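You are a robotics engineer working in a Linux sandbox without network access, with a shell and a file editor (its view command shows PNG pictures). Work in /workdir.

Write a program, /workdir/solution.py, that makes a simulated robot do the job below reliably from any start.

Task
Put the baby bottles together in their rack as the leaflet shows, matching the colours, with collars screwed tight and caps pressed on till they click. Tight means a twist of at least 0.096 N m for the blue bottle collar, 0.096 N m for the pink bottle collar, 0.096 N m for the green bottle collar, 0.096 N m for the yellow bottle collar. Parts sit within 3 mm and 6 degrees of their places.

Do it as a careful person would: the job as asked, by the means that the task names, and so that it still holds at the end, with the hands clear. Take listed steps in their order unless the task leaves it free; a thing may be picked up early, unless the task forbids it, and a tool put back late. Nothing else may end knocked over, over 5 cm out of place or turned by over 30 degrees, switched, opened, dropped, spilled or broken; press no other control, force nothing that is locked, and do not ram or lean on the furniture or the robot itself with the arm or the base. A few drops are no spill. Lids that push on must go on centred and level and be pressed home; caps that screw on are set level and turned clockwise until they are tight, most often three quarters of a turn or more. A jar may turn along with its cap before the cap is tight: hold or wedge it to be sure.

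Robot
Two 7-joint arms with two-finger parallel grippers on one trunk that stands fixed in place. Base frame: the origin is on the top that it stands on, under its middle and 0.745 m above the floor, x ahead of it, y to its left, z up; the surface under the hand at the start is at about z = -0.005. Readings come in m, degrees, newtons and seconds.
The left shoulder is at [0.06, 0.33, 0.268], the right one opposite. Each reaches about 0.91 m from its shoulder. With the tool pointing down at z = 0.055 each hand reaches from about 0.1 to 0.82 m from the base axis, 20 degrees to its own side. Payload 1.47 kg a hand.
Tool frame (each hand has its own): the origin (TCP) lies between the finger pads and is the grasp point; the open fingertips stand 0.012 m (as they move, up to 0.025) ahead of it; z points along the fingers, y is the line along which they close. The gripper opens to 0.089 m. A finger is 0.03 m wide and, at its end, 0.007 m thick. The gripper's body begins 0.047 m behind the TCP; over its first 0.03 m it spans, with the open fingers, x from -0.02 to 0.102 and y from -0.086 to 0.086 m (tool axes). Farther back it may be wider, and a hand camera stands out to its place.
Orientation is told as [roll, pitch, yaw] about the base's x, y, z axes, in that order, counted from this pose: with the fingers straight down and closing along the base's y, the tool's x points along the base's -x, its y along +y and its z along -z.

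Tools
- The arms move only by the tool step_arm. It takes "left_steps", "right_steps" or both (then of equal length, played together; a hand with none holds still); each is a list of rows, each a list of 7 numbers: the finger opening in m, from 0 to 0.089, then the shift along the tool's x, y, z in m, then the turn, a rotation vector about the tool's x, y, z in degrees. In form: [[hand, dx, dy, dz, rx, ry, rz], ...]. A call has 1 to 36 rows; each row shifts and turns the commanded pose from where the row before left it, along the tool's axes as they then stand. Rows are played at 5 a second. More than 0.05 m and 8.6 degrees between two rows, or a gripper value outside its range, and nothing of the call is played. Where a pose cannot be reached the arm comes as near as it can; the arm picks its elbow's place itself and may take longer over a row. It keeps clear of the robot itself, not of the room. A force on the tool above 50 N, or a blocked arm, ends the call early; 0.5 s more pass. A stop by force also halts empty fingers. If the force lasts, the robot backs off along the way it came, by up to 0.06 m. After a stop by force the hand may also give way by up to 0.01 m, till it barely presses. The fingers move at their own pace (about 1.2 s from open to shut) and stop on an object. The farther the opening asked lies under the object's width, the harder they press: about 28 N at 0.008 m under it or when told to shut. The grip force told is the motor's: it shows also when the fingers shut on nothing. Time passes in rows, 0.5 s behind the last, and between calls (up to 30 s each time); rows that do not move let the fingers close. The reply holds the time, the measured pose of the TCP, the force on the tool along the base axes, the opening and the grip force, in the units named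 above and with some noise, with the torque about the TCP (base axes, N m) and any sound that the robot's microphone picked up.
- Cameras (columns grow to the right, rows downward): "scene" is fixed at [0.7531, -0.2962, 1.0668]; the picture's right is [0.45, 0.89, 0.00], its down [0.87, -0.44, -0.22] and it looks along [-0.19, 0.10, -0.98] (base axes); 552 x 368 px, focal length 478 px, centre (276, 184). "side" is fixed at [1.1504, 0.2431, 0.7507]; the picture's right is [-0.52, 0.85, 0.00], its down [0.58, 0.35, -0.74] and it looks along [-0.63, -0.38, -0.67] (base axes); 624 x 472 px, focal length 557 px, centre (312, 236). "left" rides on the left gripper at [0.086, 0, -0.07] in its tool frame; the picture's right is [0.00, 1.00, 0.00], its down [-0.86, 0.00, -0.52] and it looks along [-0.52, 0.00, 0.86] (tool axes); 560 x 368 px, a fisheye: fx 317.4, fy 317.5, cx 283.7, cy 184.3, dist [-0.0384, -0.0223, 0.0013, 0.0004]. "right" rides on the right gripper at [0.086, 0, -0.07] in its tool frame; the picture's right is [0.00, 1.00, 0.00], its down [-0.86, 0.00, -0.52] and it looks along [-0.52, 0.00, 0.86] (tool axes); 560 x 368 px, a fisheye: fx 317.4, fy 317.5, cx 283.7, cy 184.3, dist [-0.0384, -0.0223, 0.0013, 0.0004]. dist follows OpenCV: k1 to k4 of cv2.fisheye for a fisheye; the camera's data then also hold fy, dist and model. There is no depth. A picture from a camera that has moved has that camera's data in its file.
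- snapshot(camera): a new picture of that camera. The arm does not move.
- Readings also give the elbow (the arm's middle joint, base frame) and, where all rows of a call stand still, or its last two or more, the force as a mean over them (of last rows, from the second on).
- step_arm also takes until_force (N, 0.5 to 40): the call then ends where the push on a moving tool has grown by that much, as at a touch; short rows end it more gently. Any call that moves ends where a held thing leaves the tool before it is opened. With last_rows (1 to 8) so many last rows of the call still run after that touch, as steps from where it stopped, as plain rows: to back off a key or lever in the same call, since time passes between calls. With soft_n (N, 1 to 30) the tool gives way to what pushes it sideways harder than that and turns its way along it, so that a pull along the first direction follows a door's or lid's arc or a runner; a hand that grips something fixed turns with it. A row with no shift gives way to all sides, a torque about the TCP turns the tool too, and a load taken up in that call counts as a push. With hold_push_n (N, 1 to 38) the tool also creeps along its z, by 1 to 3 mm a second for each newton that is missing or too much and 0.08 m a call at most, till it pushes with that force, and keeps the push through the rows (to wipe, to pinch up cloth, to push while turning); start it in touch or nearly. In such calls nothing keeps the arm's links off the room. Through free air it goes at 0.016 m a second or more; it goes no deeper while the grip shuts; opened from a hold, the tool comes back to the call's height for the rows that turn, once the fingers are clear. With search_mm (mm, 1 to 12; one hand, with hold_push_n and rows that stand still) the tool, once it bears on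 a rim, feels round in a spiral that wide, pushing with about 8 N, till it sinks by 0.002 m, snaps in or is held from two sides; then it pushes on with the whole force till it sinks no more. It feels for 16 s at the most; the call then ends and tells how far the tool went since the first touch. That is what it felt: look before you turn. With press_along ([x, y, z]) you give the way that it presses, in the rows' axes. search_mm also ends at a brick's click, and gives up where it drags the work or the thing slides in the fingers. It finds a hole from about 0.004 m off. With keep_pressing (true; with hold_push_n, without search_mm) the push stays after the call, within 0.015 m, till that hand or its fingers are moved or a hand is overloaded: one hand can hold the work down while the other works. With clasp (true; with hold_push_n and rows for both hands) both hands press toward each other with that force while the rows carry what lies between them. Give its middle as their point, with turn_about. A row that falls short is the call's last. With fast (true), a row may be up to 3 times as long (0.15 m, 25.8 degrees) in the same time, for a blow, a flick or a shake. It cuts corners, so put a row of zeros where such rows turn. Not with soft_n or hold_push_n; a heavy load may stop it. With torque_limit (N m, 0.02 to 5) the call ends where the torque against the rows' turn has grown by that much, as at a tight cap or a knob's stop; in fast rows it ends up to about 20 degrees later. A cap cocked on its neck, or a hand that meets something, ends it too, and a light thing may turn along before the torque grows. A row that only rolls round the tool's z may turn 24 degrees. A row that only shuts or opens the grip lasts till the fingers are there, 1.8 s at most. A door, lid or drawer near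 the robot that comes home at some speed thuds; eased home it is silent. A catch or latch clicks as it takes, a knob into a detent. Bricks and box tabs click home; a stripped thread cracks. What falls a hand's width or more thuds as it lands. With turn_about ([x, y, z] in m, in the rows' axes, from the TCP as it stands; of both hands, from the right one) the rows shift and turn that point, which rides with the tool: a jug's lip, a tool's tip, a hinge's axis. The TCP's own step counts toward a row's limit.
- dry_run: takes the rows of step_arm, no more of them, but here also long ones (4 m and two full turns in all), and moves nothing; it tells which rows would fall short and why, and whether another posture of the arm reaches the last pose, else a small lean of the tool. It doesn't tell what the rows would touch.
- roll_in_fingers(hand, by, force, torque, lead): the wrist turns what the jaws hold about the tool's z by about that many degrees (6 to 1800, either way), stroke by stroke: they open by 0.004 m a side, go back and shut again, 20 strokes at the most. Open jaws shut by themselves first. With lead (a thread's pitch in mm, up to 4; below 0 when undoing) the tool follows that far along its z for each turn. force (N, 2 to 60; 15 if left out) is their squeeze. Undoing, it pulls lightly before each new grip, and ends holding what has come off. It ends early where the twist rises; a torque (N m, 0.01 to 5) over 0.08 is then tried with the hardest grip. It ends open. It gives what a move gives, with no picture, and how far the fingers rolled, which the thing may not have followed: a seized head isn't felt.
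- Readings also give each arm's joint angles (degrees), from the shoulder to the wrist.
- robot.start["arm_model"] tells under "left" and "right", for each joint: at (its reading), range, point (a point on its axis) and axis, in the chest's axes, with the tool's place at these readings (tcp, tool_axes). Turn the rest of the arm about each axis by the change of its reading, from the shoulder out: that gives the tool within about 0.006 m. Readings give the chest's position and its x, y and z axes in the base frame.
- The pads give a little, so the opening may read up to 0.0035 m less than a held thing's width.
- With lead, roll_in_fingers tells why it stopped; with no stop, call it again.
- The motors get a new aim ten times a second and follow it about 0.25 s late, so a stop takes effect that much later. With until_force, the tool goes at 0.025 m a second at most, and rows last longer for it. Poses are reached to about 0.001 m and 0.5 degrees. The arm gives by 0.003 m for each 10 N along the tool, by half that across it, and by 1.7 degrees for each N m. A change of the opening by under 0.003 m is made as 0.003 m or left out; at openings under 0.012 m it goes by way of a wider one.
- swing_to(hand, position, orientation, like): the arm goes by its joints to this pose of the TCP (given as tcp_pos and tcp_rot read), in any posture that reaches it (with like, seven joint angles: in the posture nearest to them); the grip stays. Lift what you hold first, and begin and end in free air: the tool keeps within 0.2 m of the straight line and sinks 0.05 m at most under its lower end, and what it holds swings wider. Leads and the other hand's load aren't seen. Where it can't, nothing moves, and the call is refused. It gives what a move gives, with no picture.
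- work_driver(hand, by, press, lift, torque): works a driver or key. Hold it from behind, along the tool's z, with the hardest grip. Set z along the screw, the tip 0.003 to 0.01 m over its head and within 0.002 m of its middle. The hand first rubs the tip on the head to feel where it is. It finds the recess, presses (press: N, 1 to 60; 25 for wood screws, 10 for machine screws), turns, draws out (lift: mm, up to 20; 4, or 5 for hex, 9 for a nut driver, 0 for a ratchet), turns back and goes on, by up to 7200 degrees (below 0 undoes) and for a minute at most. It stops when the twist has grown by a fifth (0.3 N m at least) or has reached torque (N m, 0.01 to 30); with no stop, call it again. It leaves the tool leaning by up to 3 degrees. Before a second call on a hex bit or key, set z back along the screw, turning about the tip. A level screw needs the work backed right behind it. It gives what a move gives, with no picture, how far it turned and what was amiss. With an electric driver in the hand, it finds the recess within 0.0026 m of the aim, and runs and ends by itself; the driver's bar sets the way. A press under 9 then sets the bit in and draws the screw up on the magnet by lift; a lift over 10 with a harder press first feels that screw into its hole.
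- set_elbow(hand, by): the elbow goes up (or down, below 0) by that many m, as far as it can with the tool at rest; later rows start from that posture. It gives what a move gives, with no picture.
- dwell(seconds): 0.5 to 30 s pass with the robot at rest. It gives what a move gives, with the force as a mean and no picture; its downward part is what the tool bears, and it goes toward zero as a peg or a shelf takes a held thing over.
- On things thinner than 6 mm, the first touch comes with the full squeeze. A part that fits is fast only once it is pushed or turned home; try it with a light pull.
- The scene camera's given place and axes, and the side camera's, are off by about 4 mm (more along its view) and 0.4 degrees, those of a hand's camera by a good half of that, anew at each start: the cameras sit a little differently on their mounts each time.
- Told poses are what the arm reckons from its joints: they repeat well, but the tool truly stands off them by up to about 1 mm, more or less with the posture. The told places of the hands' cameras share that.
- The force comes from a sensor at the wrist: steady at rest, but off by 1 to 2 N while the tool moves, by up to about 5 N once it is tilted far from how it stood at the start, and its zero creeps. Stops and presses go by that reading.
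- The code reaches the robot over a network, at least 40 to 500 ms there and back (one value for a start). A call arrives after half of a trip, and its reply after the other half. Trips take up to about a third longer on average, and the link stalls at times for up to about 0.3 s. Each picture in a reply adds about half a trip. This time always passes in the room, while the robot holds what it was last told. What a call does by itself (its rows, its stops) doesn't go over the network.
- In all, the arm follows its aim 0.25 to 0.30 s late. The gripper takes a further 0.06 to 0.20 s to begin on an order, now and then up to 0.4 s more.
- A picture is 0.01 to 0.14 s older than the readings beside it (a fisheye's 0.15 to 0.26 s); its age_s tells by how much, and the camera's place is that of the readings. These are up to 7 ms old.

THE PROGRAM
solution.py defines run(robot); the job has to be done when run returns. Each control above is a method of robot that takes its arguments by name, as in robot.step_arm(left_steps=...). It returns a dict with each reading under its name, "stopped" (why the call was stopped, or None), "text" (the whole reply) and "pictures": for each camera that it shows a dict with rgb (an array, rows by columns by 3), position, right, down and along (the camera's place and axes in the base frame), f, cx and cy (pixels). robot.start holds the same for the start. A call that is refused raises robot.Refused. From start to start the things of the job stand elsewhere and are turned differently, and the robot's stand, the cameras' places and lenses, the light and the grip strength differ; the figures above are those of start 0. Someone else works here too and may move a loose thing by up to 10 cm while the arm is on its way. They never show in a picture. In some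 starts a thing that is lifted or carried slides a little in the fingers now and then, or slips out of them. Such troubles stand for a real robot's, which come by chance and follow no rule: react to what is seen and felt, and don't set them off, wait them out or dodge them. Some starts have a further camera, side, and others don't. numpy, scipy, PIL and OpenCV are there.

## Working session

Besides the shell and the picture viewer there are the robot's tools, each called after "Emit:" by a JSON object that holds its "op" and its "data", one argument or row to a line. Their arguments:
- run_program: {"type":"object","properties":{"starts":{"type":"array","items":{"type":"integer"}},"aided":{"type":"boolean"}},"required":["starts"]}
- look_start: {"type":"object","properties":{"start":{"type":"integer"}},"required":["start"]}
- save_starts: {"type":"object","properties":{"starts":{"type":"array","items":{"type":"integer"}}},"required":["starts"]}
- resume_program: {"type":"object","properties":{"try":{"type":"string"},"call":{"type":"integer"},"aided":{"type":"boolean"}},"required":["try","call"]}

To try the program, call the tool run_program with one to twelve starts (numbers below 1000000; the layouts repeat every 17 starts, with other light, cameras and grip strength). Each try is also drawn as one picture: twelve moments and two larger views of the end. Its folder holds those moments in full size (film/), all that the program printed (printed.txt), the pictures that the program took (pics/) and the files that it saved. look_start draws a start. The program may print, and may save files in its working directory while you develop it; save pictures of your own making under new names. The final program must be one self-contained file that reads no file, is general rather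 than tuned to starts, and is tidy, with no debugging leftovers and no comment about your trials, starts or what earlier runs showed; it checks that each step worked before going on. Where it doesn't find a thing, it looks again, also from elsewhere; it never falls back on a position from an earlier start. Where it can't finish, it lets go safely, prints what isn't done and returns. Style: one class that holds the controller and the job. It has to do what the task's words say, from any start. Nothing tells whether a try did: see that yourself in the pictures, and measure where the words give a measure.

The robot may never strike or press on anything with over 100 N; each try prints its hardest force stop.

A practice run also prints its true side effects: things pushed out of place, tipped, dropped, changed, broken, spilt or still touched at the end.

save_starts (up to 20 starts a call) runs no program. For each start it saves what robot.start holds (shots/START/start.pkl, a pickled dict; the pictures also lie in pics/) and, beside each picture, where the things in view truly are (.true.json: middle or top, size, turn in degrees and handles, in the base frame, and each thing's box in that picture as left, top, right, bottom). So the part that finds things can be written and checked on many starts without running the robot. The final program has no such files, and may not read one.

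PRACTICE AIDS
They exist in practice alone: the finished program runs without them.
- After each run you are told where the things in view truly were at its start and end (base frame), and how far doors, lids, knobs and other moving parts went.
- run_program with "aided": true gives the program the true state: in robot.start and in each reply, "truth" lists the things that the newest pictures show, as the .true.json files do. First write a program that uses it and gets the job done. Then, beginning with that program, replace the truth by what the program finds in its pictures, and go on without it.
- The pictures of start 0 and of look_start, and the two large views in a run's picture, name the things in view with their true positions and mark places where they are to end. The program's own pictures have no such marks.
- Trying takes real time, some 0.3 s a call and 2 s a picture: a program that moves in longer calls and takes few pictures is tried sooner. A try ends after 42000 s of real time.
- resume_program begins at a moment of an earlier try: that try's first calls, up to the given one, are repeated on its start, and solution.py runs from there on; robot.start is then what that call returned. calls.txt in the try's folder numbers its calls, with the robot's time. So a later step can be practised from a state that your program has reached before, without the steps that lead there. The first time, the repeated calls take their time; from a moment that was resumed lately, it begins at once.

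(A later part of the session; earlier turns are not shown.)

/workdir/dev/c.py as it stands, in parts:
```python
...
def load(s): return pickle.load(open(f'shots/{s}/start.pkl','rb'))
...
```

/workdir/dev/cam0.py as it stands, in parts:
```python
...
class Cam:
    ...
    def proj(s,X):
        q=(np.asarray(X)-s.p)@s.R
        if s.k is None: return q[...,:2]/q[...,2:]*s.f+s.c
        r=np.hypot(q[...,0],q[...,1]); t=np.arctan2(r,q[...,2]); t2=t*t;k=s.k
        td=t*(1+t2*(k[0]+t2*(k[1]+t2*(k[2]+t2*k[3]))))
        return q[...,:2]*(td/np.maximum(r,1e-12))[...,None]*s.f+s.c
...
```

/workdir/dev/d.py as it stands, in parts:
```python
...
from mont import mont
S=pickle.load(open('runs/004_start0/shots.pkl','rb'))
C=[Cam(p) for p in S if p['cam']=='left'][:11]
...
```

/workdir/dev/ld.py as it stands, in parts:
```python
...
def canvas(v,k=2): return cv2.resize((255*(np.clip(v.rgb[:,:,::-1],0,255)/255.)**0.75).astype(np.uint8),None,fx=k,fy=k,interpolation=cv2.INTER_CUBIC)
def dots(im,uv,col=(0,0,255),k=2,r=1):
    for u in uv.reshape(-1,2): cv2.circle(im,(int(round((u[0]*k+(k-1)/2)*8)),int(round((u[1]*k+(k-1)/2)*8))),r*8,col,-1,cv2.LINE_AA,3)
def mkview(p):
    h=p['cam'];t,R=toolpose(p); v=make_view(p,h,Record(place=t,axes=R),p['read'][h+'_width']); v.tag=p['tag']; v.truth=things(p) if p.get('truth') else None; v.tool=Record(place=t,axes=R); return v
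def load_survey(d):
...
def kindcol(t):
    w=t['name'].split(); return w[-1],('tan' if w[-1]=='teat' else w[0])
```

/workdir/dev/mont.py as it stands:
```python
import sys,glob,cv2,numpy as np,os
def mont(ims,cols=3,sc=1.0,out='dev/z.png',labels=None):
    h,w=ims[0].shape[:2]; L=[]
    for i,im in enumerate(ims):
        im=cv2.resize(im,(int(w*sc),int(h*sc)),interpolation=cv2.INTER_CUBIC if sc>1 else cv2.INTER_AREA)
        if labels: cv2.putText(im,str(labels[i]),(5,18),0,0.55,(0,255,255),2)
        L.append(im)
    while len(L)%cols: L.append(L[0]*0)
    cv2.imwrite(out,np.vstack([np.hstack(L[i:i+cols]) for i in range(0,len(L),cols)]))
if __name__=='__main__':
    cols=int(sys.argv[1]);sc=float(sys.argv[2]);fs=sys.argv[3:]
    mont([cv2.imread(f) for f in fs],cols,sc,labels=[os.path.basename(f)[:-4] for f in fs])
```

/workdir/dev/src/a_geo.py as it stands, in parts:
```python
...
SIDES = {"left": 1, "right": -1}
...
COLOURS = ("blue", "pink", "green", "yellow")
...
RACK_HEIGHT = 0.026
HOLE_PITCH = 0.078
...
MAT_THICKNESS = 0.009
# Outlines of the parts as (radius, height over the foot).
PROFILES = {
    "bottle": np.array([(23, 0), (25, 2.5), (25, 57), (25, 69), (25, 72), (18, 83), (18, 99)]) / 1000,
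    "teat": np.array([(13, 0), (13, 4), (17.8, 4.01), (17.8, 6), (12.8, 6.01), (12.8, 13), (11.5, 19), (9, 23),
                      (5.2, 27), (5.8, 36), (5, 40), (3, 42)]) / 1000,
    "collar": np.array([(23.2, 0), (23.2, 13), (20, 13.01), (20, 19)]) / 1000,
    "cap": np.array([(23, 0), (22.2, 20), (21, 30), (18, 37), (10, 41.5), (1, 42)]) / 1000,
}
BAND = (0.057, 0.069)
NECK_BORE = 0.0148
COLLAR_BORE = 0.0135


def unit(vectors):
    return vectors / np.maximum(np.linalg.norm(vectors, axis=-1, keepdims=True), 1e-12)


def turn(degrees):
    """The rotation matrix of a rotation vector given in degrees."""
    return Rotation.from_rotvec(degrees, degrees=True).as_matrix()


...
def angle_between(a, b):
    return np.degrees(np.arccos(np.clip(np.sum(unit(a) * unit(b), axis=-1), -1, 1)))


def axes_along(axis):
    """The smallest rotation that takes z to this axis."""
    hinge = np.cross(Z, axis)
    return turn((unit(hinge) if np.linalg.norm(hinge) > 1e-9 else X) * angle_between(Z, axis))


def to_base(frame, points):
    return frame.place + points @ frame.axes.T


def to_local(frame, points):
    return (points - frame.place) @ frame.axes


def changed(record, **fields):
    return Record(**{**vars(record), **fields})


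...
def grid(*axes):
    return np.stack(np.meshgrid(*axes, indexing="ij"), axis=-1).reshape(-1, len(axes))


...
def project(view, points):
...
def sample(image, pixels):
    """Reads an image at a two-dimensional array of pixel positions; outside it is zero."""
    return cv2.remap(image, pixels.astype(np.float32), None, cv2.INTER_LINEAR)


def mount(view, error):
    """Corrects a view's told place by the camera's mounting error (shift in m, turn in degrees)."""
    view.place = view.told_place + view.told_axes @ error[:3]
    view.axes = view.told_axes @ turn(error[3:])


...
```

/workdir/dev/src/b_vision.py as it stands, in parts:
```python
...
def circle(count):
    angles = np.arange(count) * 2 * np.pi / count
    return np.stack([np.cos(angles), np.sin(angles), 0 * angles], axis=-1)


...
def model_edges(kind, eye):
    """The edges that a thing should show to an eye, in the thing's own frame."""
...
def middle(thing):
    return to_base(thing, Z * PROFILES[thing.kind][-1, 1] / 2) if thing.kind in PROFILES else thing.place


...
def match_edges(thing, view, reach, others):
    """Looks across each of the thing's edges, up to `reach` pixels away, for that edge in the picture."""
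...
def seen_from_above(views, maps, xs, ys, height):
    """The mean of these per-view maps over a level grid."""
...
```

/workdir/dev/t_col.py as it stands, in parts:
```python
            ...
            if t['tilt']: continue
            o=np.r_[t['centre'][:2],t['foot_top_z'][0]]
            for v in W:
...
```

View /workdir/dev/z.png

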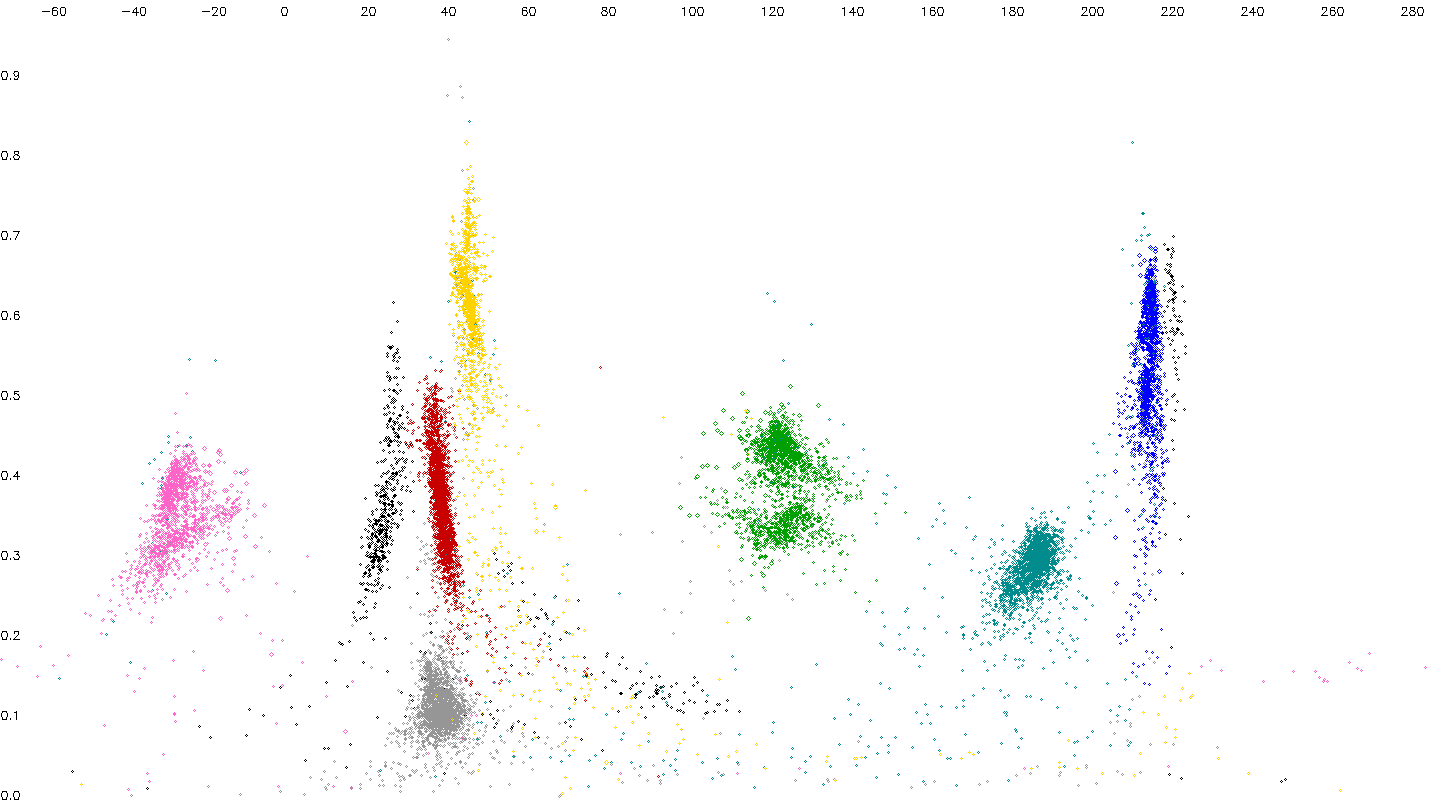

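```bash
cd /workdir; cat > dev/src/c_find.py <<'E'


# After white balance: the hues over which a colour fades in and out, and the saturations over which it fades in.
HUES = {"pink": ((-62, -48, -8, 6), (0.10, 0.24)), "green": ((82, 98, 148, 164), (0.13, 0.28)),
        "blue": ((198, 207, 228, 242), (0.16, 0.36)), "yellow": ((36, 41, 62, 76), (0.26, 0.50)),
        "tan": ((26, 32, 48, 60), (0.15, 0.29))}


def tint(view, colour):
    """How much each pixel has this colour, from 0 to 1."""
    if colour not in view.tints:
        hue, saturation, value = cv2.split(cv2.cvtColor(view.rgb / view.white, cv2.COLOR_RGB2HSV))
        hues, saturations = HUES[colour]
        view.tints[colour] = np.float32(np.interp((hue + 90) % 360 - 90, hues, (0, 1, 1, 0))
                                        * np.interp(saturation * value / (value + 6), saturations, (0, 1)))
    return view.tints[colour]


def white_of(rack, views):
    """The camera's colour cast, read from the rack's white top."""
    points = to_base(rack, grid((-0.028, 0, 0.03), (-HOLE_PITCH, 0, HOLE_PITCH), [0]))[None]
    colours = np.concatenate([sample(v.rgb * v.free[..., None], project(v, points))[0] for v in views])
    colours = colours[colours.min(axis=1) > 60]
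    colours = colours[colours.max(axis=1) <= max(245, np.percentile(colours.max(axis=1), 20))]
    return np.median(colours / colours.mean(axis=1, keepdims=True), axis=0)


def surface(thing, count=16):
    """Points spread over a part's outside."""
    radii, heights = PROFILES[thing.kind].T
    levels = np.union1d(heights, np.arange(0, heights[-1], 0.01))
    rings = np.interp(levels, heights, radii)[:, None, None] * circle(count) + levels[:, None, None] * Z
    return to_base(thing, rings.reshape(-1, 3))


def colour_spots(views, colour, area, height, radii, taken, count):
    """The places at this height where the views best agree on a ring or disc of the colour."""
    cell = 0.004
    xs, ys = (np.arange(*span, cell) for span in area)
    level = seen_from_above(views, [tint(view, colour) for view in views], xs, ys, height)
    distance = np.linalg.norm(grid(*[np.arange(-12, 13) * cell] * 2), axis=1).reshape(25, 25)
    shape, around = (distance >= radii[0]) & (distance <= radii[1]), np.abs(distance - radii[1] - 0.012) < 0.005
    scores = cv2.filter2D(level, -1, np.float32(shape / shape.sum() - around / around.sum())).ravel()
    places, spots = grid(xs, ys, [height]), []
    for place in taken:
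        scores[np.linalg.norm(places[:, :2] - place[:2], axis=1) < 0.028] = 0
    while len(spots) < count and scores.max() > 0.05:
        spots.append(places[scores.argmax()])
        scores[np.linalg.norm(places - spots[-1], axis=1) < 0.025] = 0
    return spots


# Where each part shows most of its colour: the height over its foot, and the inner and outer radius there.
COLOURED = {"bottle": (0.063, 0.021, 0.028), "teat": (0.010, 0, 0.016), "collar": (0.013, 0.014, 0.024),
            "cap": (0.021, 0, 0.021)}
SURE, LIKELY = 0.7, 0.45


def search(kind, colour, views, area, mat, others):
    """The best match for a loose part in this area, standing or fallen over; None if there is no likely one."""
    height, *radii = COLOURED[kind]
    taken = [to_base(other, Z * COLOURED[other.kind][0]) for other in others]

    def trial(spot, axis):
        guess = Record(kind=kind, colour=colour, place=spot - height * axis, axes=axes_along(axis))
        showing = [view for view in views if sample(view.free, project(view, spot)[None, None]) > 0.5]
        nearest = sorted(showing, key=lambda view: np.linalg.norm(view.place - spot))[:6]
        near = [other for other in others if np.linalg.norm(other.place - spot) < 0.2]
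        part = fit(guess, nearest, (0.01, 0.01, 0.004, 10, 10, 10), (12, 8, 5, 3), near)
        if part.score > 0.15:
            part = fit(part, nearest, (0.01, 0.01, 0.004, 10, 10, 10), (5, 3, 2, 2), near)
        resting = -0.016 < surface(part)[:, 2].min() - mat < RACK_HEIGHT + 0.006
        apart = all(np.linalg.norm(middle(part) - middle(other)) > 0.024 for other in near)
        return changed(part, score=part.score * resting * apart)

    standing = [(mat + height - 0.003, radii, [Z])]
    leaning = [(mat + height * 0.9, (0, 0.014), [turn(hinge * 40) @ Z for hinge in circle(6)])]
    lying = [(mat + (0.036 if kind == "bottle" else 0.016), (0, 0.012), [*circle(10), -Z])]
    found = []
    for level, shape, axes in standing + lying + leaning:
        for spot in colour_spots(views, colour, area, level, shape, taken, 4):
            sunk = spot - Z * 0.014 * (kind == "bottle" and len(axes) > 6)
            found += [trial(sunk, axis) for axis in axes]
            if max(part.score for part in found) > SURE:
                return max(found, key=lambda part: part.score)
    return max((part for part in found if part.score > LIKELY), key=lambda part: part.score, default=None)
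E
cat >> dev/ld.py <<'E'
def prep(d):
    V,R,M,T,s0=load_survey(d)
    for h in SIDES:
        W=[v for v in V if v.hand==h];w=white_of(R[h],W)
        for v in W: v.white=w
    return V,R,T
def compare(p,T):
    L=[t for t in T if kindcol(t)==(p.kind,p.colour)]
    if not L: return None,np.zeros(3)+9,0
    t=min(L,key=lambda t:np.linalg.norm(middle(p)-t['centre']));return t,(middle(p)-t['centre'])*1000,angle_between(p.axes[:,2],Z)-t['tilt']
def draw(im,v,p,k=2,others=()):
    e=model_edges(p.kind,to_local(p,v.place))
    for r,c in ((0,(0,0,255)),(1,(255,0,0)),(2,(0,255,255))): dots(im,project(v,to_base(p,e[e[:,9]==r,:3])),c,k)
E
cat > dev/t_find.py <<'E'
exec(open('dev/ld.py').read())
import time
from multiprocessing import Pool
cv2.setNumThreads(1)
def one(d):
    V,R,T=prep(d);t0=time.time();c=(R['left'].place+R['right'].place)/2;mat=c[2]-RACK_HEIGHT;area=((c[0]-.36,c[0]+.4),(c[1]-.52,c[1]+.52))
    P=[];out=d[5:];E=[]
    for kind in ('cap','collar','bottle','teat'):
        for col in COLOURS:
            p=search(kind,'tan' if kind=='teat' else col,V,area,mat,P)
            if p is None: out+=f'\n   MISSING {kind} {col}';continue
            P.append(p);t,e,a=compare(p,T);E.append((kind,e,a,p.score))
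            if p.score<0.8 or np.linalg.norm(e)>2.5 or abs(a)>4: out+=f'\n   {kind} {col} score {p.score:.2f} err {np.round(e,1)} tilt {t["tilt"]} {a:+.1f}'
    return out+f' [{time.time()-t0:.0f}s]',E
if __name__=='__main__':
    A=[]
    for o,E in Pool(2).imap(one,sys.argv[1:]): print(o,flush=True);A+=E
    for k in PROFILES: x=np.array([[*e,a,s] for kk,e,a,s in A if kk==k and np.linalg.norm(e)<5]);print(k,x.mean(0).round(2),x.std(0).round(2))
E
export OMP_NUM_THREADS=1 OPENBLAS_NUM_THREADS=1; time python3 dev/t_find.py runs/014_start*
```

```text
014_start0
   cap blue score 0.78 err [-0.7  0.4  2. ] tilt 22 -0.5
   cap pink score 0.75 err [-0.1  0.3  1.2] tilt 0 +3.2
   bottle blue score 0.70 err [-1.1 -0.5  1.1] tilt 0 +0.8
   bottle pink score 0.77 err [ 0.4  1.2 -0. ] tilt 0 +0.8
   bottle green score 0.79 err [0.4 0.1 1. ] tilt 0 +0.5
   bottle yellow score 0.70 err [-1.   0.7  1.1] tilt 0 +0.2
   teat green score 0.76 err [0.2 0.6 0.9] tilt 0 +0.2
   teat yellow score 0.76 err [-0.8  1.5 -1.4] tilt 0 +2.7 [16s]
014_start1
   cap pink score 0.86 err [-0.5 -0.1  2.8] tilt 14 -1.5
   bottle blue score 0.78 err [ 0.2 -0.1  1.5] tilt 0 +0.7
   bottle pink score 0.74 err [-1.1  0.2  0.8] tilt 0 +0.8
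   bottle green score 0.59 err [-1.  -0.2  0.7] tilt 0 +0.4
   bottle yellow score 0.72 err [-0.4 -0.   1.6] tilt 0 +0.7
   teat green score 0.79 err [-0.8 -0.1  1. ] tilt 0 +2.9 [9s]
014_start2
   cap blue score 0.91 err [-0.9  0.9  2.7] tilt 13 -1.9
   bottle blue score 0.71 err [-0.2 -0.3  1.2] tilt 0 +0.8
   bottle pink score 0.68 err [-0.2 -0.5  0.8] tilt 0 +0.7
   teat blue score 0.74 err [ 0.1  0.  -0.2] tilt 0 +1.0
   teat yellow score 0.75 err [ 0.4 -0.1 -0.2] tilt 0 +1.5 [9s]
014_start3
   cap pink score 0.77 err [0.6 0.7 2.9] tilt 13 +2.5
   cap green score 0.85 err [0.9 1.  3.1] tilt 19 -0.2
   cap yellow score 0.82 err [ 2.6 -0.3  1.8] tilt 0 +1.2
   bottle blue score 0.79 err [ 0.4 -0.1  1.7] tilt 0 +1.1
   bottle pink score 0.78 err [-0.1  0.4  2.1] tilt 0 +0.5
   bottle green score 0.75 err [ 0.5 -0.1  2.4] tilt 0 +0.3
   bottle yellow score 0.80 err [ 0.8 -0.6  1.8] tilt 0 +0.8
   teat green score 0.70 err [ 1.4 -0.8 -6.1] tilt 0 +1.9
   teat yellow score 0.61 err [0.2 1.2 1.5] tilt 0 +3.3 [20s]
014_start4
   cap yellow score 0.90 err [-0.1  0.4  2.5] tilt 0 +1.1
   bottle blue score 0.68 err [ 0.1 -0.7  1.1] tilt 0 +1.2
   bottle pink score 0.74 err [-2.  -0.5  0.4] tilt 90 +1.1
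   bottle green score 0.75 err [-0.2  0.8 -0.3] tilt 0 +0.8
   bottle yellow score 0.70 err [-2.4  0.7  2.3] tilt 51 +1.8
   teat yellow score 0.75 err [-0.4  0.7  1. ] tilt 23 -3.2 [16s]
014_start5
   cap blue score 0.93 err [1.1 0.5 2.5] tilt 20 +0.1
   cap yellow score 0.60 err [-182.5  -12.9   -5.6] tilt 0 +109.9
   collar yellow score 0.54 err [170.3  12.7  -0.1] tilt 0 +83.9
   bottle blue score 0.77 err [-0.4 -0.   0.8] tilt 0 +0.4
   bottle pink score 0.79 err [0.3 1.2 0.8] tilt 0 +0.9
   bottle green score 0.73 err [-0.5  0.7  1.2] tilt 0 +0.2
   teat yellow score 0.88 err [1.2 1.3 1.2] tilt 23 -5.4 [12s]
014_start6
   bottle blue score 0.72 err [-2.5 -1.5 -1.5] tilt 90 -0.0
   bottle pink score 0.74 err [ 0.4 -0.4 -0.2] tilt 0 +0.5
   bottle green score 0.73 err [0.6 0.2 1. ] tilt 0 +0.8
   bottle yellow score 0.79 err [-1.4 -0.4  0.4] tilt 90 +2.5
   teat yellow score 0.58 err [ 0.1 -1.5  2.3] tilt 30 -12.4 [14s]
014_start7
   cap green score 0.91 err [-0.7  1.2  3.1] tilt 0 +0.5
   cap yellow score 0.79 err [ 0.2 -0.2  1. ] tilt 0 +1.2
   bottle blue score 0.62 err [-0.  -0.2  0.7] tilt 0 +0.2
   bottle pink score 0.63 err [-2.  -0.7  1.3] tilt 90 +3.0
   bottle green score 0.79 err [ 1.1 -0.1 -0.5] tilt 0 +0.1
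   bottle yellow score 0.77 err [-0.1 -0.3  1.4] tilt 0 +0.8
   teat blue score 0.76 err [ 0.2 -0.1  0.1] tilt 0 +0.4
   teat green score 0.72 err [-0.5  0.2  0.9] tilt 0 +0.8
   teat yellow score 0.69 err [-0.1 -1.5 -2.8] tilt 0 +6.4 [23s]
014_start8
   cap pink score 0.77 err [-0.1  0.7  0.3] tilt 0 +2.7
   bottle blue score 0.61 err [-1.4  0.4  0.5] tilt 0 +0.2
   bottle pink score 0.68 err [ 1.3  1.  -1. ] tilt 0 +0.6
   bottle green score 0.67 err [ 0.9 -0.1 -0.3] tilt 0 +0.5
   bottle yellow score 0.77 err [-0.4 -0.4  1.4] tilt 0 +0.8
   teat pink score 0.78 err [-0.2  0.9 -0.8] tilt 0 +0.3
   teat green score 0.74 err [0.  0.7 0.7] tilt 23 -5.8
   teat yellow score 0.70 err [ 1.2 -0.2 -4. ] tilt 0 +4.2 [26s]
bottle [-0.28  0.02  0.82  0.81  0.73] [0.96 0.59 0.87 0.62 0.06]
teat [0.03 0.23 0.25 0.56 0.8 ] [0.55 0.67 1.19 3.13 0.08]
collar [ 0.04  0.33 -0.48  0.75  0.88] [0.56 0.53 0.71 0.53 0.04]
cap [0.19 0.28 1.56 0.71 0.87] [0.81 0.52 0.99 1.51 0.05]
real	1m17.945s
user	2m27.457s
sys	0m1.129s
```

```bash
cd /workdir; cat >> dev/ld.py <<'E'
def crop(v,c,parts=(),col=None,r=36,k=4):
    im=canvas(v,k)
    if col: im=cv2.cvtColor(cv2.resize((tint(v,col)*255).astype(np.uint8),None,fx=k,fy=k),cv2.COLOR_GRAY2BGR)
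    for p in parts: draw(im,v,p,k)
    u=project(v,np.array(c))*k; return cv2.getRectSubPix(im,(2*r*k,2*r*k),(int(u[0]),int(u[1])))
def near(V,c,n): 
    c=np.array(c); return sorted([v for v in V if sample(v.free,project(v,c)[None,None])>.5],key=lambda v:np.linalg.norm(v.place-c))[:n]
E
python3 - <<'E'
exec(open('dev/ld.py').read())
ims=[]
for st,c,col in ((5,[0.759,0.18,0.02],'yellow'),(3,[0.683,-0.075,0.012],'tan'),(6,[0.641,0.429,0.016],'tan'),(8,[0.74,0.303,0.018],'tan')):
    V,R,T=prep(f'runs/014_start{st}')
    for v in near(V,c,3): ims+=[crop(v,c),crop(v,c,col=col)]; print(st,sample(v.rgb,project(v,np.array(c))[None,None]))
mont(ims,6,1)
E
```

```text
5 [[[234.4798 195.4357  90.9348]]]
5 [[[237.1521 198.4944 105.1545]]]
5 [[[172.9423 137.2776  46.5766]]]
3 [[[209.3106 181.8845 127.086 ]]]
3 [[[156.9667 119.9775  69.728 ]]]
3 [[[233.027  205.5303 144.734 ]]]
6 [[[145.6424 112.9324  65.6103]]]
6 [[[198.8477 162.9795 106.1423]]]
6 [[[230.2188 188.9692 123.0036]]]
8 [[[149.8152 124.7795  83.1141]]]
8 [[[122.38    97.8687  60.3059]]]
8 [[[149.2044 121.1664  80.7634]]]
```

View /workdir/dev/z.png

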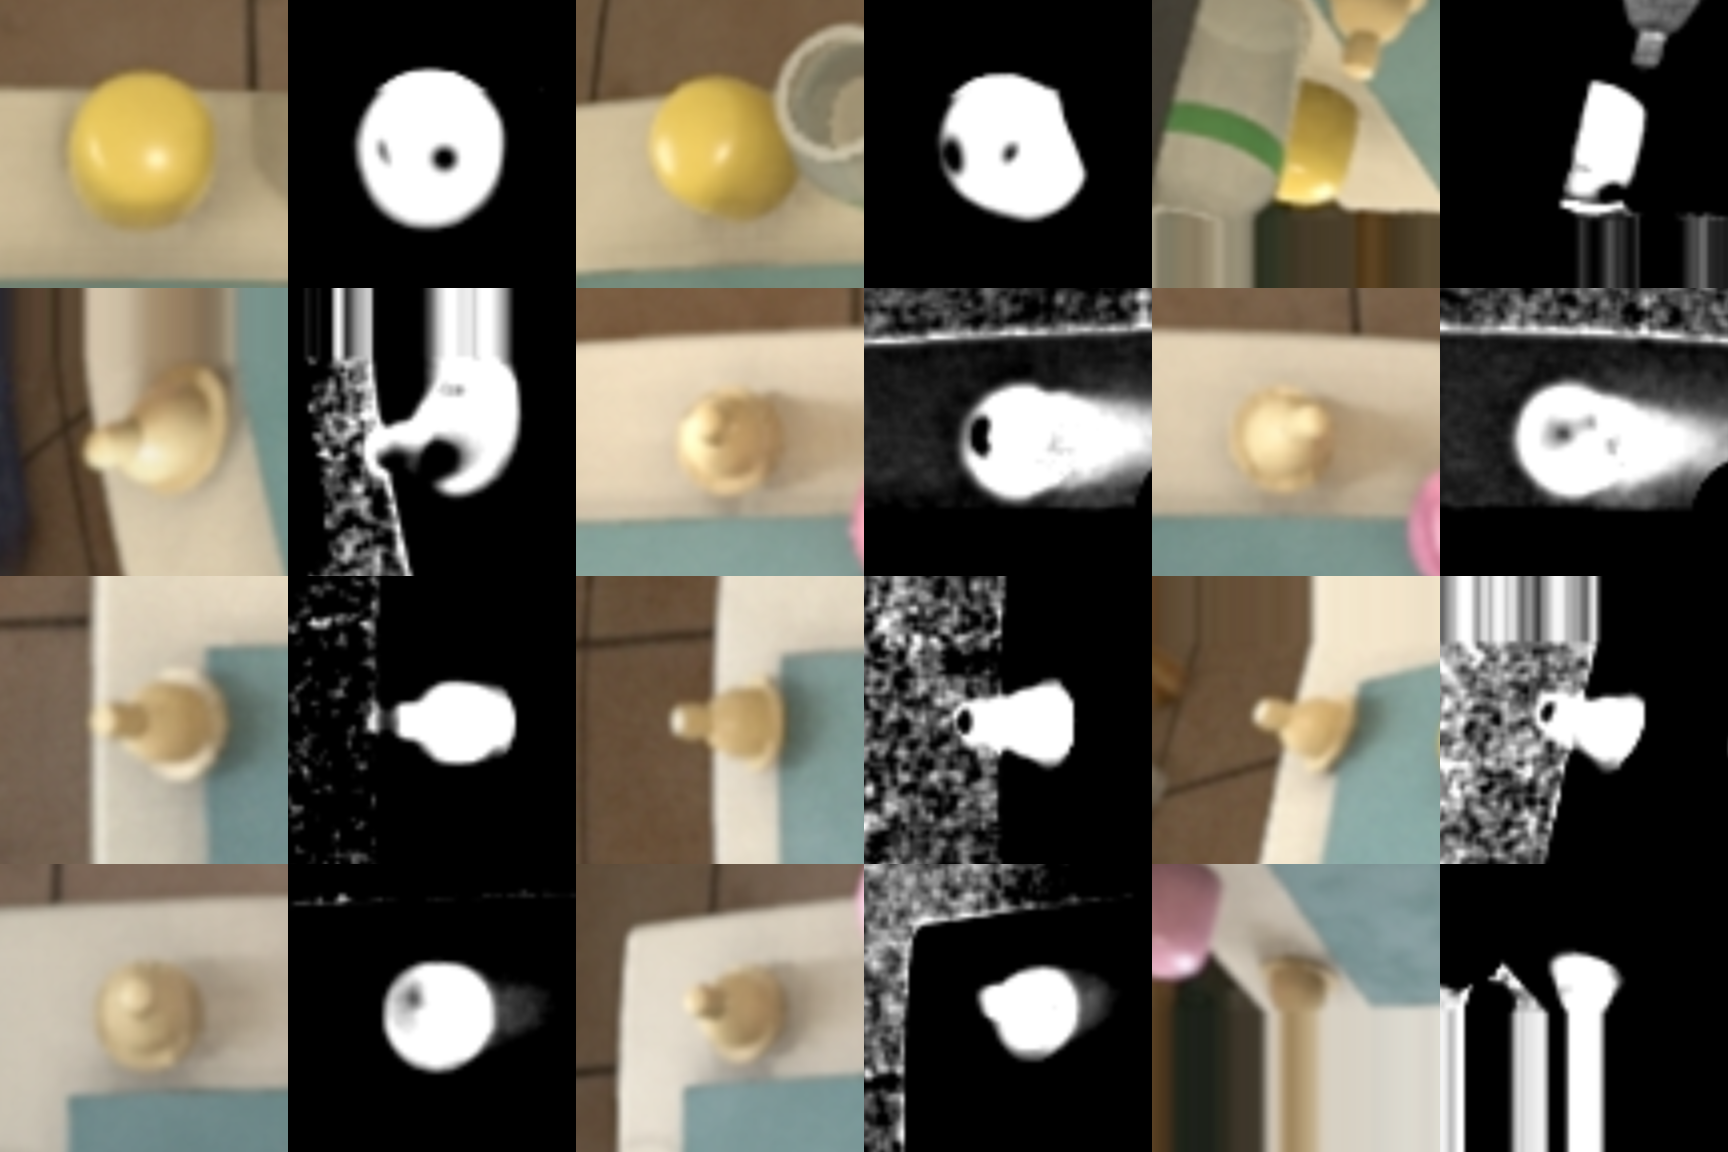

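```bash
cd /workdir; sed -i 's/"tan": ((26, 32, 48, 60), (0.15, 0.29))/"tan": ((28, 34, 48, 62), (0.12, 0.44))/' dev/src/c_find.py; cat > dev/t_prof.py <<'E'
exec(open('dev/ld.py').read())
K=18
ims={k:np.full((900,560,3),255,np.uint8) for k in ('teat','collar','cap','bottle','bottle0')}
import collections;ST=collections.defaultdict(list)
def px(k,r,z): return (int(20+r*1000*K),int(860-(z-(0.054 if k=='bottle' else 0))*1000*K))
def add(V,T,maxd):
    P=[Record(kind=kindcol(t)[0],colour=kindcol(t)[1],place=np.r_[t['centre'][:2],t['foot_top_z'][0]],axes=np.eye(3)) for t in T if not t['tilt']]
    for p in P:
        W=[v for v in V if np.linalg.norm(v.place-middle(p))<maxd];o=[q for q in P if q is not p]
        if len(W)<2: continue
        p=fit(p,W,(.003,.003,0,0,0,0),(4,3,2,2),o)
        if p.score<0.6: continue
        for v in W:
            m=match_edges(p,v,3,o)
            if not m: continue
            miss=((m.points-v.place)*m.planes).sum(1);L=to_local(p,m.points);rad=unit(L*[1,1,0]);n=np.stack([(m.planes*rad).sum(1),m.planes[:,2]],1)
            rz=np.stack([np.hypot(L[:,0],L[:,1]),L[:,2]],1)
            for a,b,c,t,ro in zip(rz,n,miss,m.trust,m.roles):
                if t>0.3:
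                    k=p.kind if p.kind!='bottle' or a[1]>0.05 else 'bottle0'
                    cv2.circle(ims[k],px(k,*(a-b*c)),1,((0,0,255),(255,0,0),(0,170,0))[int(ro)],-1)
                    ST[(p.kind,int(ro),*np.round(a*1000,1).tolist())].append((*b,c))
for st in range(9):
    V,R,T=prep(f'runs/014_start{st}');add(V,T,0.33)
V0,R,M,T,_=load_survey('runs/014_start0');w=white_of(R['left'],[v for v in V0 if v.hand=='left'])
V=[mkview(p) for p in pickle.load(open('runs/004_start0/shots.pkl','rb')) if p['cam']=='left']
for v in V: mount(v,M['left']);v.white=w
add(V,T,0.24)
for k,im in ims.items():
    for r in range(0,30,5):
        for z in range(0,105,5): cv2.drawMarker(im,px(k,r/1000,z/1000),(0,0,0),0,7);cv2.putText(im,str(z),(0,px(k,0,z/1000)[1]),0,.4,(0,0,0))
    cv2.polylines(im,[np.array([px(k,*a) for a in PROFILES[k.rstrip('0')]])],False,(0,0,0))
cv2.imwrite('dev/z.png',cv2.resize(np.hstack(list(ims.values())),None,fx=.68,fy=.68,interpolation=cv2.INTER_AREA))
for k in sorted(ST):
    a=np.array(ST[k])
    if len(a)<400: continue
    x=np.zeros(2)
    for _ in range(8): w=1/(1+((a[:,2]+a[:,:2]@x)/4e-4)**2);x=-np.linalg.solve(a[:,:2].T@(w[:,None]*a[:,:2])+np.eye(2)*len(a)*.003,a[:,:2].T@(w*a[:,2]))
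    print(k,len(a),np.round(np.array(k[2:])+x*1000,2))
E
python3 dev/t_prof.py
```

```text
('bottle', 1, 14.8, 99.0) 461 [14.65 98.57]
('bottle', 1, 18.0, 99.0) 440 [18.21 98.74]
('collar', 0, 20.0, 19.0) 1041 [19.95 18.69]
('collar', 0, 23.2, -0.0) 1540 [23.08 -0.1 ]
('collar', 0, 23.2, 13.0) 1719 [23.04 12.69]
('collar', 2, 13.5, 19.0) 3666 [13.67 19.07]
('collar', 2, 20.0, 19.0) 1017 [19.59 19.45]
('teat', 0, 5.0, 40.0) 1296 [ 4.62 39.97]
('teat', 0, 11.5, 19.0) 530 [11.8  19.27]
('teat', 0, 17.8, 4.0) 1847 [17.75  5.08]
('teat', 0, 17.8, 6.0) 1617 [17.77  6.19]
('teat', 2, 5.8, 36.0) 518 [ 4.85 36.97]
('teat', 2, 12.8, 13.0) 706 [13.21 13.84]
```

View /workdir/dev/z.png

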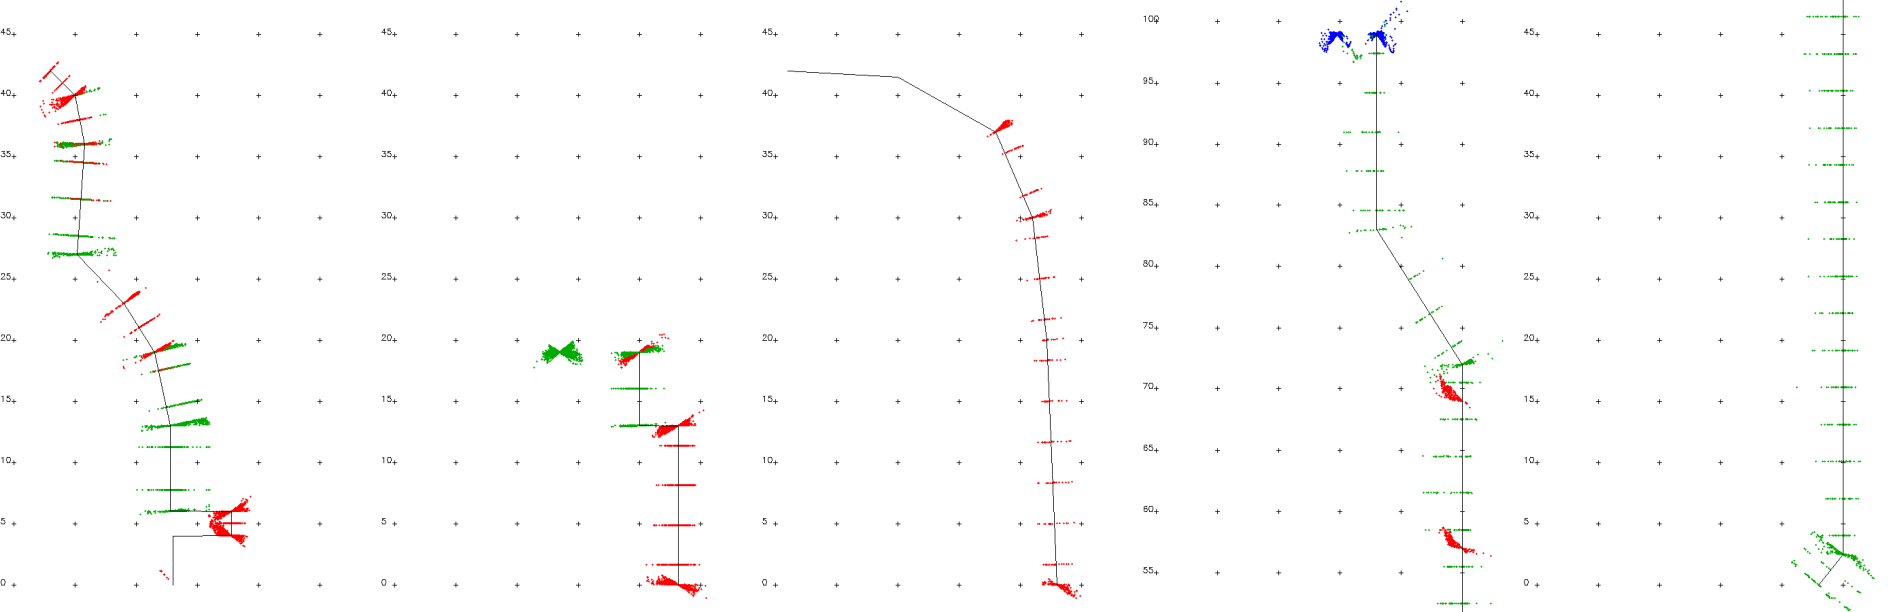

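```bash
cd /workdir; export OMP_NUM_THREADS=1 OPENBLAS_NUM_THREADS=1; python3 - <<'E'
s=open('dev/src/a_geo.py').read()
a=s.index('PROFILES = {');b=s.index('def unit')
s=s[:a]+'''PROFILES = {
    "bottle": np.array([(22.5, 0), (25, 3), (25, 72), (18, 83), (18, 99)]) / 1000,
    "teat": np.array([(12.5, 0), (13, 4.4), (17.75, 4.41), (17.75, 6.2), (13, 6.21), (13, 14), (11.8, 19.3), (9.5, 23.5),
                      (5, 27), (5.5, 36), (4.8, 40), (3, 42)]) / 1000,
    "collar": np.array([(23.1, 0), (23.1, 12.8), (20, 12.81), (20, 19)]) / 1000,
    "cap": np.array([(23, 0), (22.3, 20), (21.3, 30), (18.7, 37.5), (10, 41.7), (1, 42)]) / 1000,
}
BAND = (0.0592, 0.0712)
NECK_BORE = 0.0147
COLLAR_BORE = 0.0137


'''+s[b:]
open('dev/src/a_geo.py','w').write(s)
E
sed -i 's/if len(a)<400/if len(a)<100/' dev/t_prof.py; python3 dev/t_prof.py | grep -v "'bottle', 2, 25" | paste - - | cut -c1-150; sed -i "s/('cap','collar','bottle','teat')/('bottle','collar','cap','teat')/; s/p.score<0.8/p.score<0.72/" dev/t_find.py;  python3 dev/t_find.py runs/014_start*
```

```text
('bottle', 0, 25.0, 59.2) 631 [24.9  59.42]	('bottle', 0, 25.0, 71.2) 557 [24.84 72.  ]
('bottle', 1, 14.7, 99.0) 1103 [14.6  98.78]	('bottle', 1, 18.0, 99.0) 929 [18.12 98.93]
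('bottle', 2, 18.0, 99.0) 557 [18.09 98.91]	('cap', 0, 18.7, 37.5) 210 [18.89 37.71]
('cap', 0, 23.0, -0.0) 242 [22.92 -0.48]	('collar', 0, 20.0, 19.0) 1098 [20.   18.63]
('collar', 0, 23.1, -0.0) 1539 [23.05 -0.14]	('collar', 0, 23.1, 1.6) 146 [23.27  1.6 ]
('collar', 0, 23.1, 4.8) 146 [23.23  4.8 ]	('collar', 0, 23.1, 8.0) 146 [23.23  8.  ]
('collar', 0, 23.1, 11.2) 146 [23.24 11.2 ]	('collar', 0, 23.1, 12.8) 1671 [23.05 12.52]
('collar', 2, 13.7, 19.0) 3666 [13.68 19.07]	('collar', 2, 20.0, 12.8) 189 [19.6  13.17]
('collar', 2, 20.0, 14.4) 146 [19.45 14.4 ]	('collar', 2, 20.0, 17.5) 147 [19.58 17.5 ]
('collar', 2, 20.0, 19.0) 959 [19.59 19.37]	('teat', 0, 3.0, 42.0) 258 [ 2.57 42.01]
('teat', 0, 4.8, 40.0) 1210 [ 4.59 40.08]	('teat', 0, 5.4, 34.5) 103 [ 5.81 34.48]
('teat', 0, 5.5, 36.0) 245 [ 5.72 36.01]	('teat', 0, 9.5, 23.5) 289 [ 9.54 23.77]
('teat', 0, 11.8, 19.3) 446 [11.89 19.08]	('teat', 0, 17.7, 4.4) 608 [17.73  5.22]
('teat', 0, 17.7, 6.2) 529 [17.71  6.21]	('teat', 0, 17.8, 4.4) 1239 [17.83  5.24]
('teat', 0, 17.8, 6.2) 1043 [17.8   6.23]	('teat', 2, 4.8, 40.0) 102 [ 4.76 40.75]
('teat', 2, 5.0, 27.0) 377 [ 5.44 27.24]	('teat', 2, 5.1, 28.5) 170 [ 5.47 28.48]
('teat', 2, 5.5, 36.0) 470 [ 4.72 37.14]	('teat', 2, 11.8, 19.3) 131 [12.95 19.35]
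('teat', 2, 12.4, 16.7) 105 [13.43 16.93]	('teat', 2, 13.0, 4.4) 136 [12.61  4.33]
('teat', 2, 13.0, 6.2) 163 [12.97  6.49]	('teat', 2, 13.0, 8.2) 169 [13.02  8.2 ]
('teat', 2, 13.0, 12.1) 170 [13.11 12.1 ]	('teat', 2, 13.0, 14.0) 742 [13.26 14.91]
014_start0 [3s]
014_start1 [3s]
014_start2
   cap blue score 0.94 err [-1.   1.2  2. ] tilt 13 -2.5 [3s]
014_start3
   cap green score 0.91 err [0.4 0.9 2.5] tilt 19 -1.9
   cap yellow score 0.85 err [ 2.7 -0.2  0.7] tilt 0 +0.4
   teat green score 0.74 err [ 1.1 -0.2 -5.2] tilt 0 +5.5
   teat yellow score 0.65 err [1.2 0.5 0.6] tilt 0 +1.8 [11s]
014_start4 [10s]
014_start5
   teat yellow score 0.88 err [0.9 0.9 0.5] tilt 23 -4.2 [3s]
014_start6
   teat yellow score 0.58 err [ 0.1 -1.7  2. ] tilt 30 -11.7 [13s]
014_start7
   bottle blue score 0.68 err [-0.  -0.2  0.1] tilt 0 +0.2
   bottle pink score 0.66 err [-0.2 -1.1  1.7] tilt 90 +2.1
   cap green score 0.91 err [-0.7  1.3  2.3] tilt 0 +0.3
   teat yellow score 0.70 err [-0.3 -1.4 -3. ] tilt 0 +7.5 [22s]
014_start8
   bottle blue score 0.69 err [-1.3  0.4  0.3] tilt 0 +0.2
   teat green score 0.70 err [-0.  -1.7 -3.2] tilt 0 +11.1 [8s]
bottle [-0.07  0.02  0.44  0.44  0.82] [0.64 0.5  0.75 0.48 0.06]
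teat [ 0.03  0.16 -0.07  0.57  0.8 ] [0.53 0.69 1.05 3.22 0.08]
collar [ 0.03  0.35 -0.45  0.83  0.89] [0.55 0.53 0.7  0.62 0.04]
cap [0.16 0.32 0.72 0.52 0.89] [0.79 0.52 1.06 1.61 0.05]
```

```bash
cd /workdir; sed -i 's/^BAND = .*/BAND = (0.0595, 0.072)/; s/(13, 4.4), (17.75, 4.41)/(13, 4.9), (17.75, 4.91)/' dev/src/a_geo.py; cat > dev/t_leaf.py <<'E'
exec(open('dev/ld.py').read())
from scipy.optimize import minimize
sys.path.insert(0,'dev');import cam0
ims=[]
for st in range(9):
    V,R,T=prep(f'runs/014_start{st}');rack=R['left'];table=rack.place[2]-RACK_HEIGHT-MAT_THICKNESS
    def plane(x,s,u):
        A=rack.axes@turn(Z*x[1]);o=to_base(rack,X*x[0]/100);o[2]=table
        g=grid(s,u);return (o+g[:,:1]*(A@[-np.cos(np.radians(x[2])),0,np.sin(np.radians(x[2]))])+g[:,1:]*A[:,1]).reshape(len(s),len(u),3)
    W=[v for v in V if v.tag=='rack']
    def cost(x,b):
        P=plane(x,np.arange(0.02,0.14,0.003),np.arange(-.13,.13,0.003));I=[];F=[]
        for v in W: u=project(v,P);i=sample(v.rgb[...,2],u);f=cv2.erode(sample(v.free,u),np.ones((5,5)));I.append((cv2.GaussianBlur(i,(0,0),b)-cv2.GaussianBlur(i*f,(0,0),8)/(cv2.GaussianBlur(f,(0,0),8)+1e-3))*f)
        I=np.array(I);return -((I.sum(0)**2).sum()/(I**2).sum())
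    x=min(([d,0,a] for d in range(-26,-12,2) for a in (40,50,60,70)),key=lambda x:cost(x,2))
    for b in (2,0.7): r=minimize(cost,x,(b,),method='Nelder-Mead',options=dict(xatol=.03,fatol=1e-3,initial_simplex=np.vstack([x,x+np.diag([1,3,3.])])));x=r.x
    xs,ys=np.arange(.2,.9,.002),np.arange(-.6,.6,.002)
    teal=seen_from_above(V,[np.float32(v.rgb@np.float32([-2,1,1])>0) for v in V],xs,ys,table+.009)>.5
    n,l,s,_=cv2.connectedComponentsWithStats(teal.astype(np.uint8));pts=to_local(rack,grid(xs,ys,[0])[(l==1+s[1:,4].argmax()).ravel()])
    print(st,x,round(r.fun,2),'mat',np.round(np.hstack(cv2.minAreaRect(np.float32(pts[:,:2]))),3))
    if st in (0,4,6):
        P=plane(x,np.arange(0.35,-0.02,-0.001),np.arange(-.28,.28,0.001))
        c=cam0.Cam(pickle.load(open(f'shots/{st}/start.pkl','rb'))['pictures']['side'])
        for im in (sum(sample(v.rgb*v.free[...,None],project(v,P)) for v in W)/(sum(sample(v.free,project(v,P)) for v in W)[...,None]+.01),sample(c.rgb,c.proj(P))):
            im=im[:,:,::-1].astype(np.uint8).copy()
            for i in range(0,371,50):
                for j in range(30,560,50): cv2.circle(im,(j,i),2,(0,0,255),-1)
            ims.append(im)
mont(ims[::2]+ims[1::2],3,1)
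E
python3 dev/t_leaf.py
```

```text
0 [-14.1534  -2.3702  59.5098] -4.81 mat [ 0.048 -0.029  0.277  0.775  0.054]
1 [-14.4667   5.8157  60.5356] -4.57 mat [0.035 0.    0.304 0.717 0.018]
2 [-13.7057   5.6687  47.8046] -4.51 mat [ 0.036 -0.035  0.305  0.79   0.05 ]
3 [-11.4419  -5.9444  62.2452] -4.34 mat [ 0.058 -0.001  0.733  0.349 85.771]
4 [-14.7694   3.7611  48.9979] -4.82 mat [ 0.068 -0.037  0.324  0.794  0.727]
5 [-15.3447  -4.5643  48.423 ] -4.38 mat [ 0.074 -0.026  0.334  0.769  0.547]
6 [-14.723   -2.0661  48.699 ] -4.69 mat [ 0.049 -0.031  0.279  0.784  0.198]
7 [-13.6237  -0.546   49.6062] -4.57 mat [ 0.037 -0.023  0.763  0.299 89.838]
8 [-14.7419  -3.5038  48.9897] -4.54 mat [ 0.08  -0.018  0.352  0.758  0.992]
```

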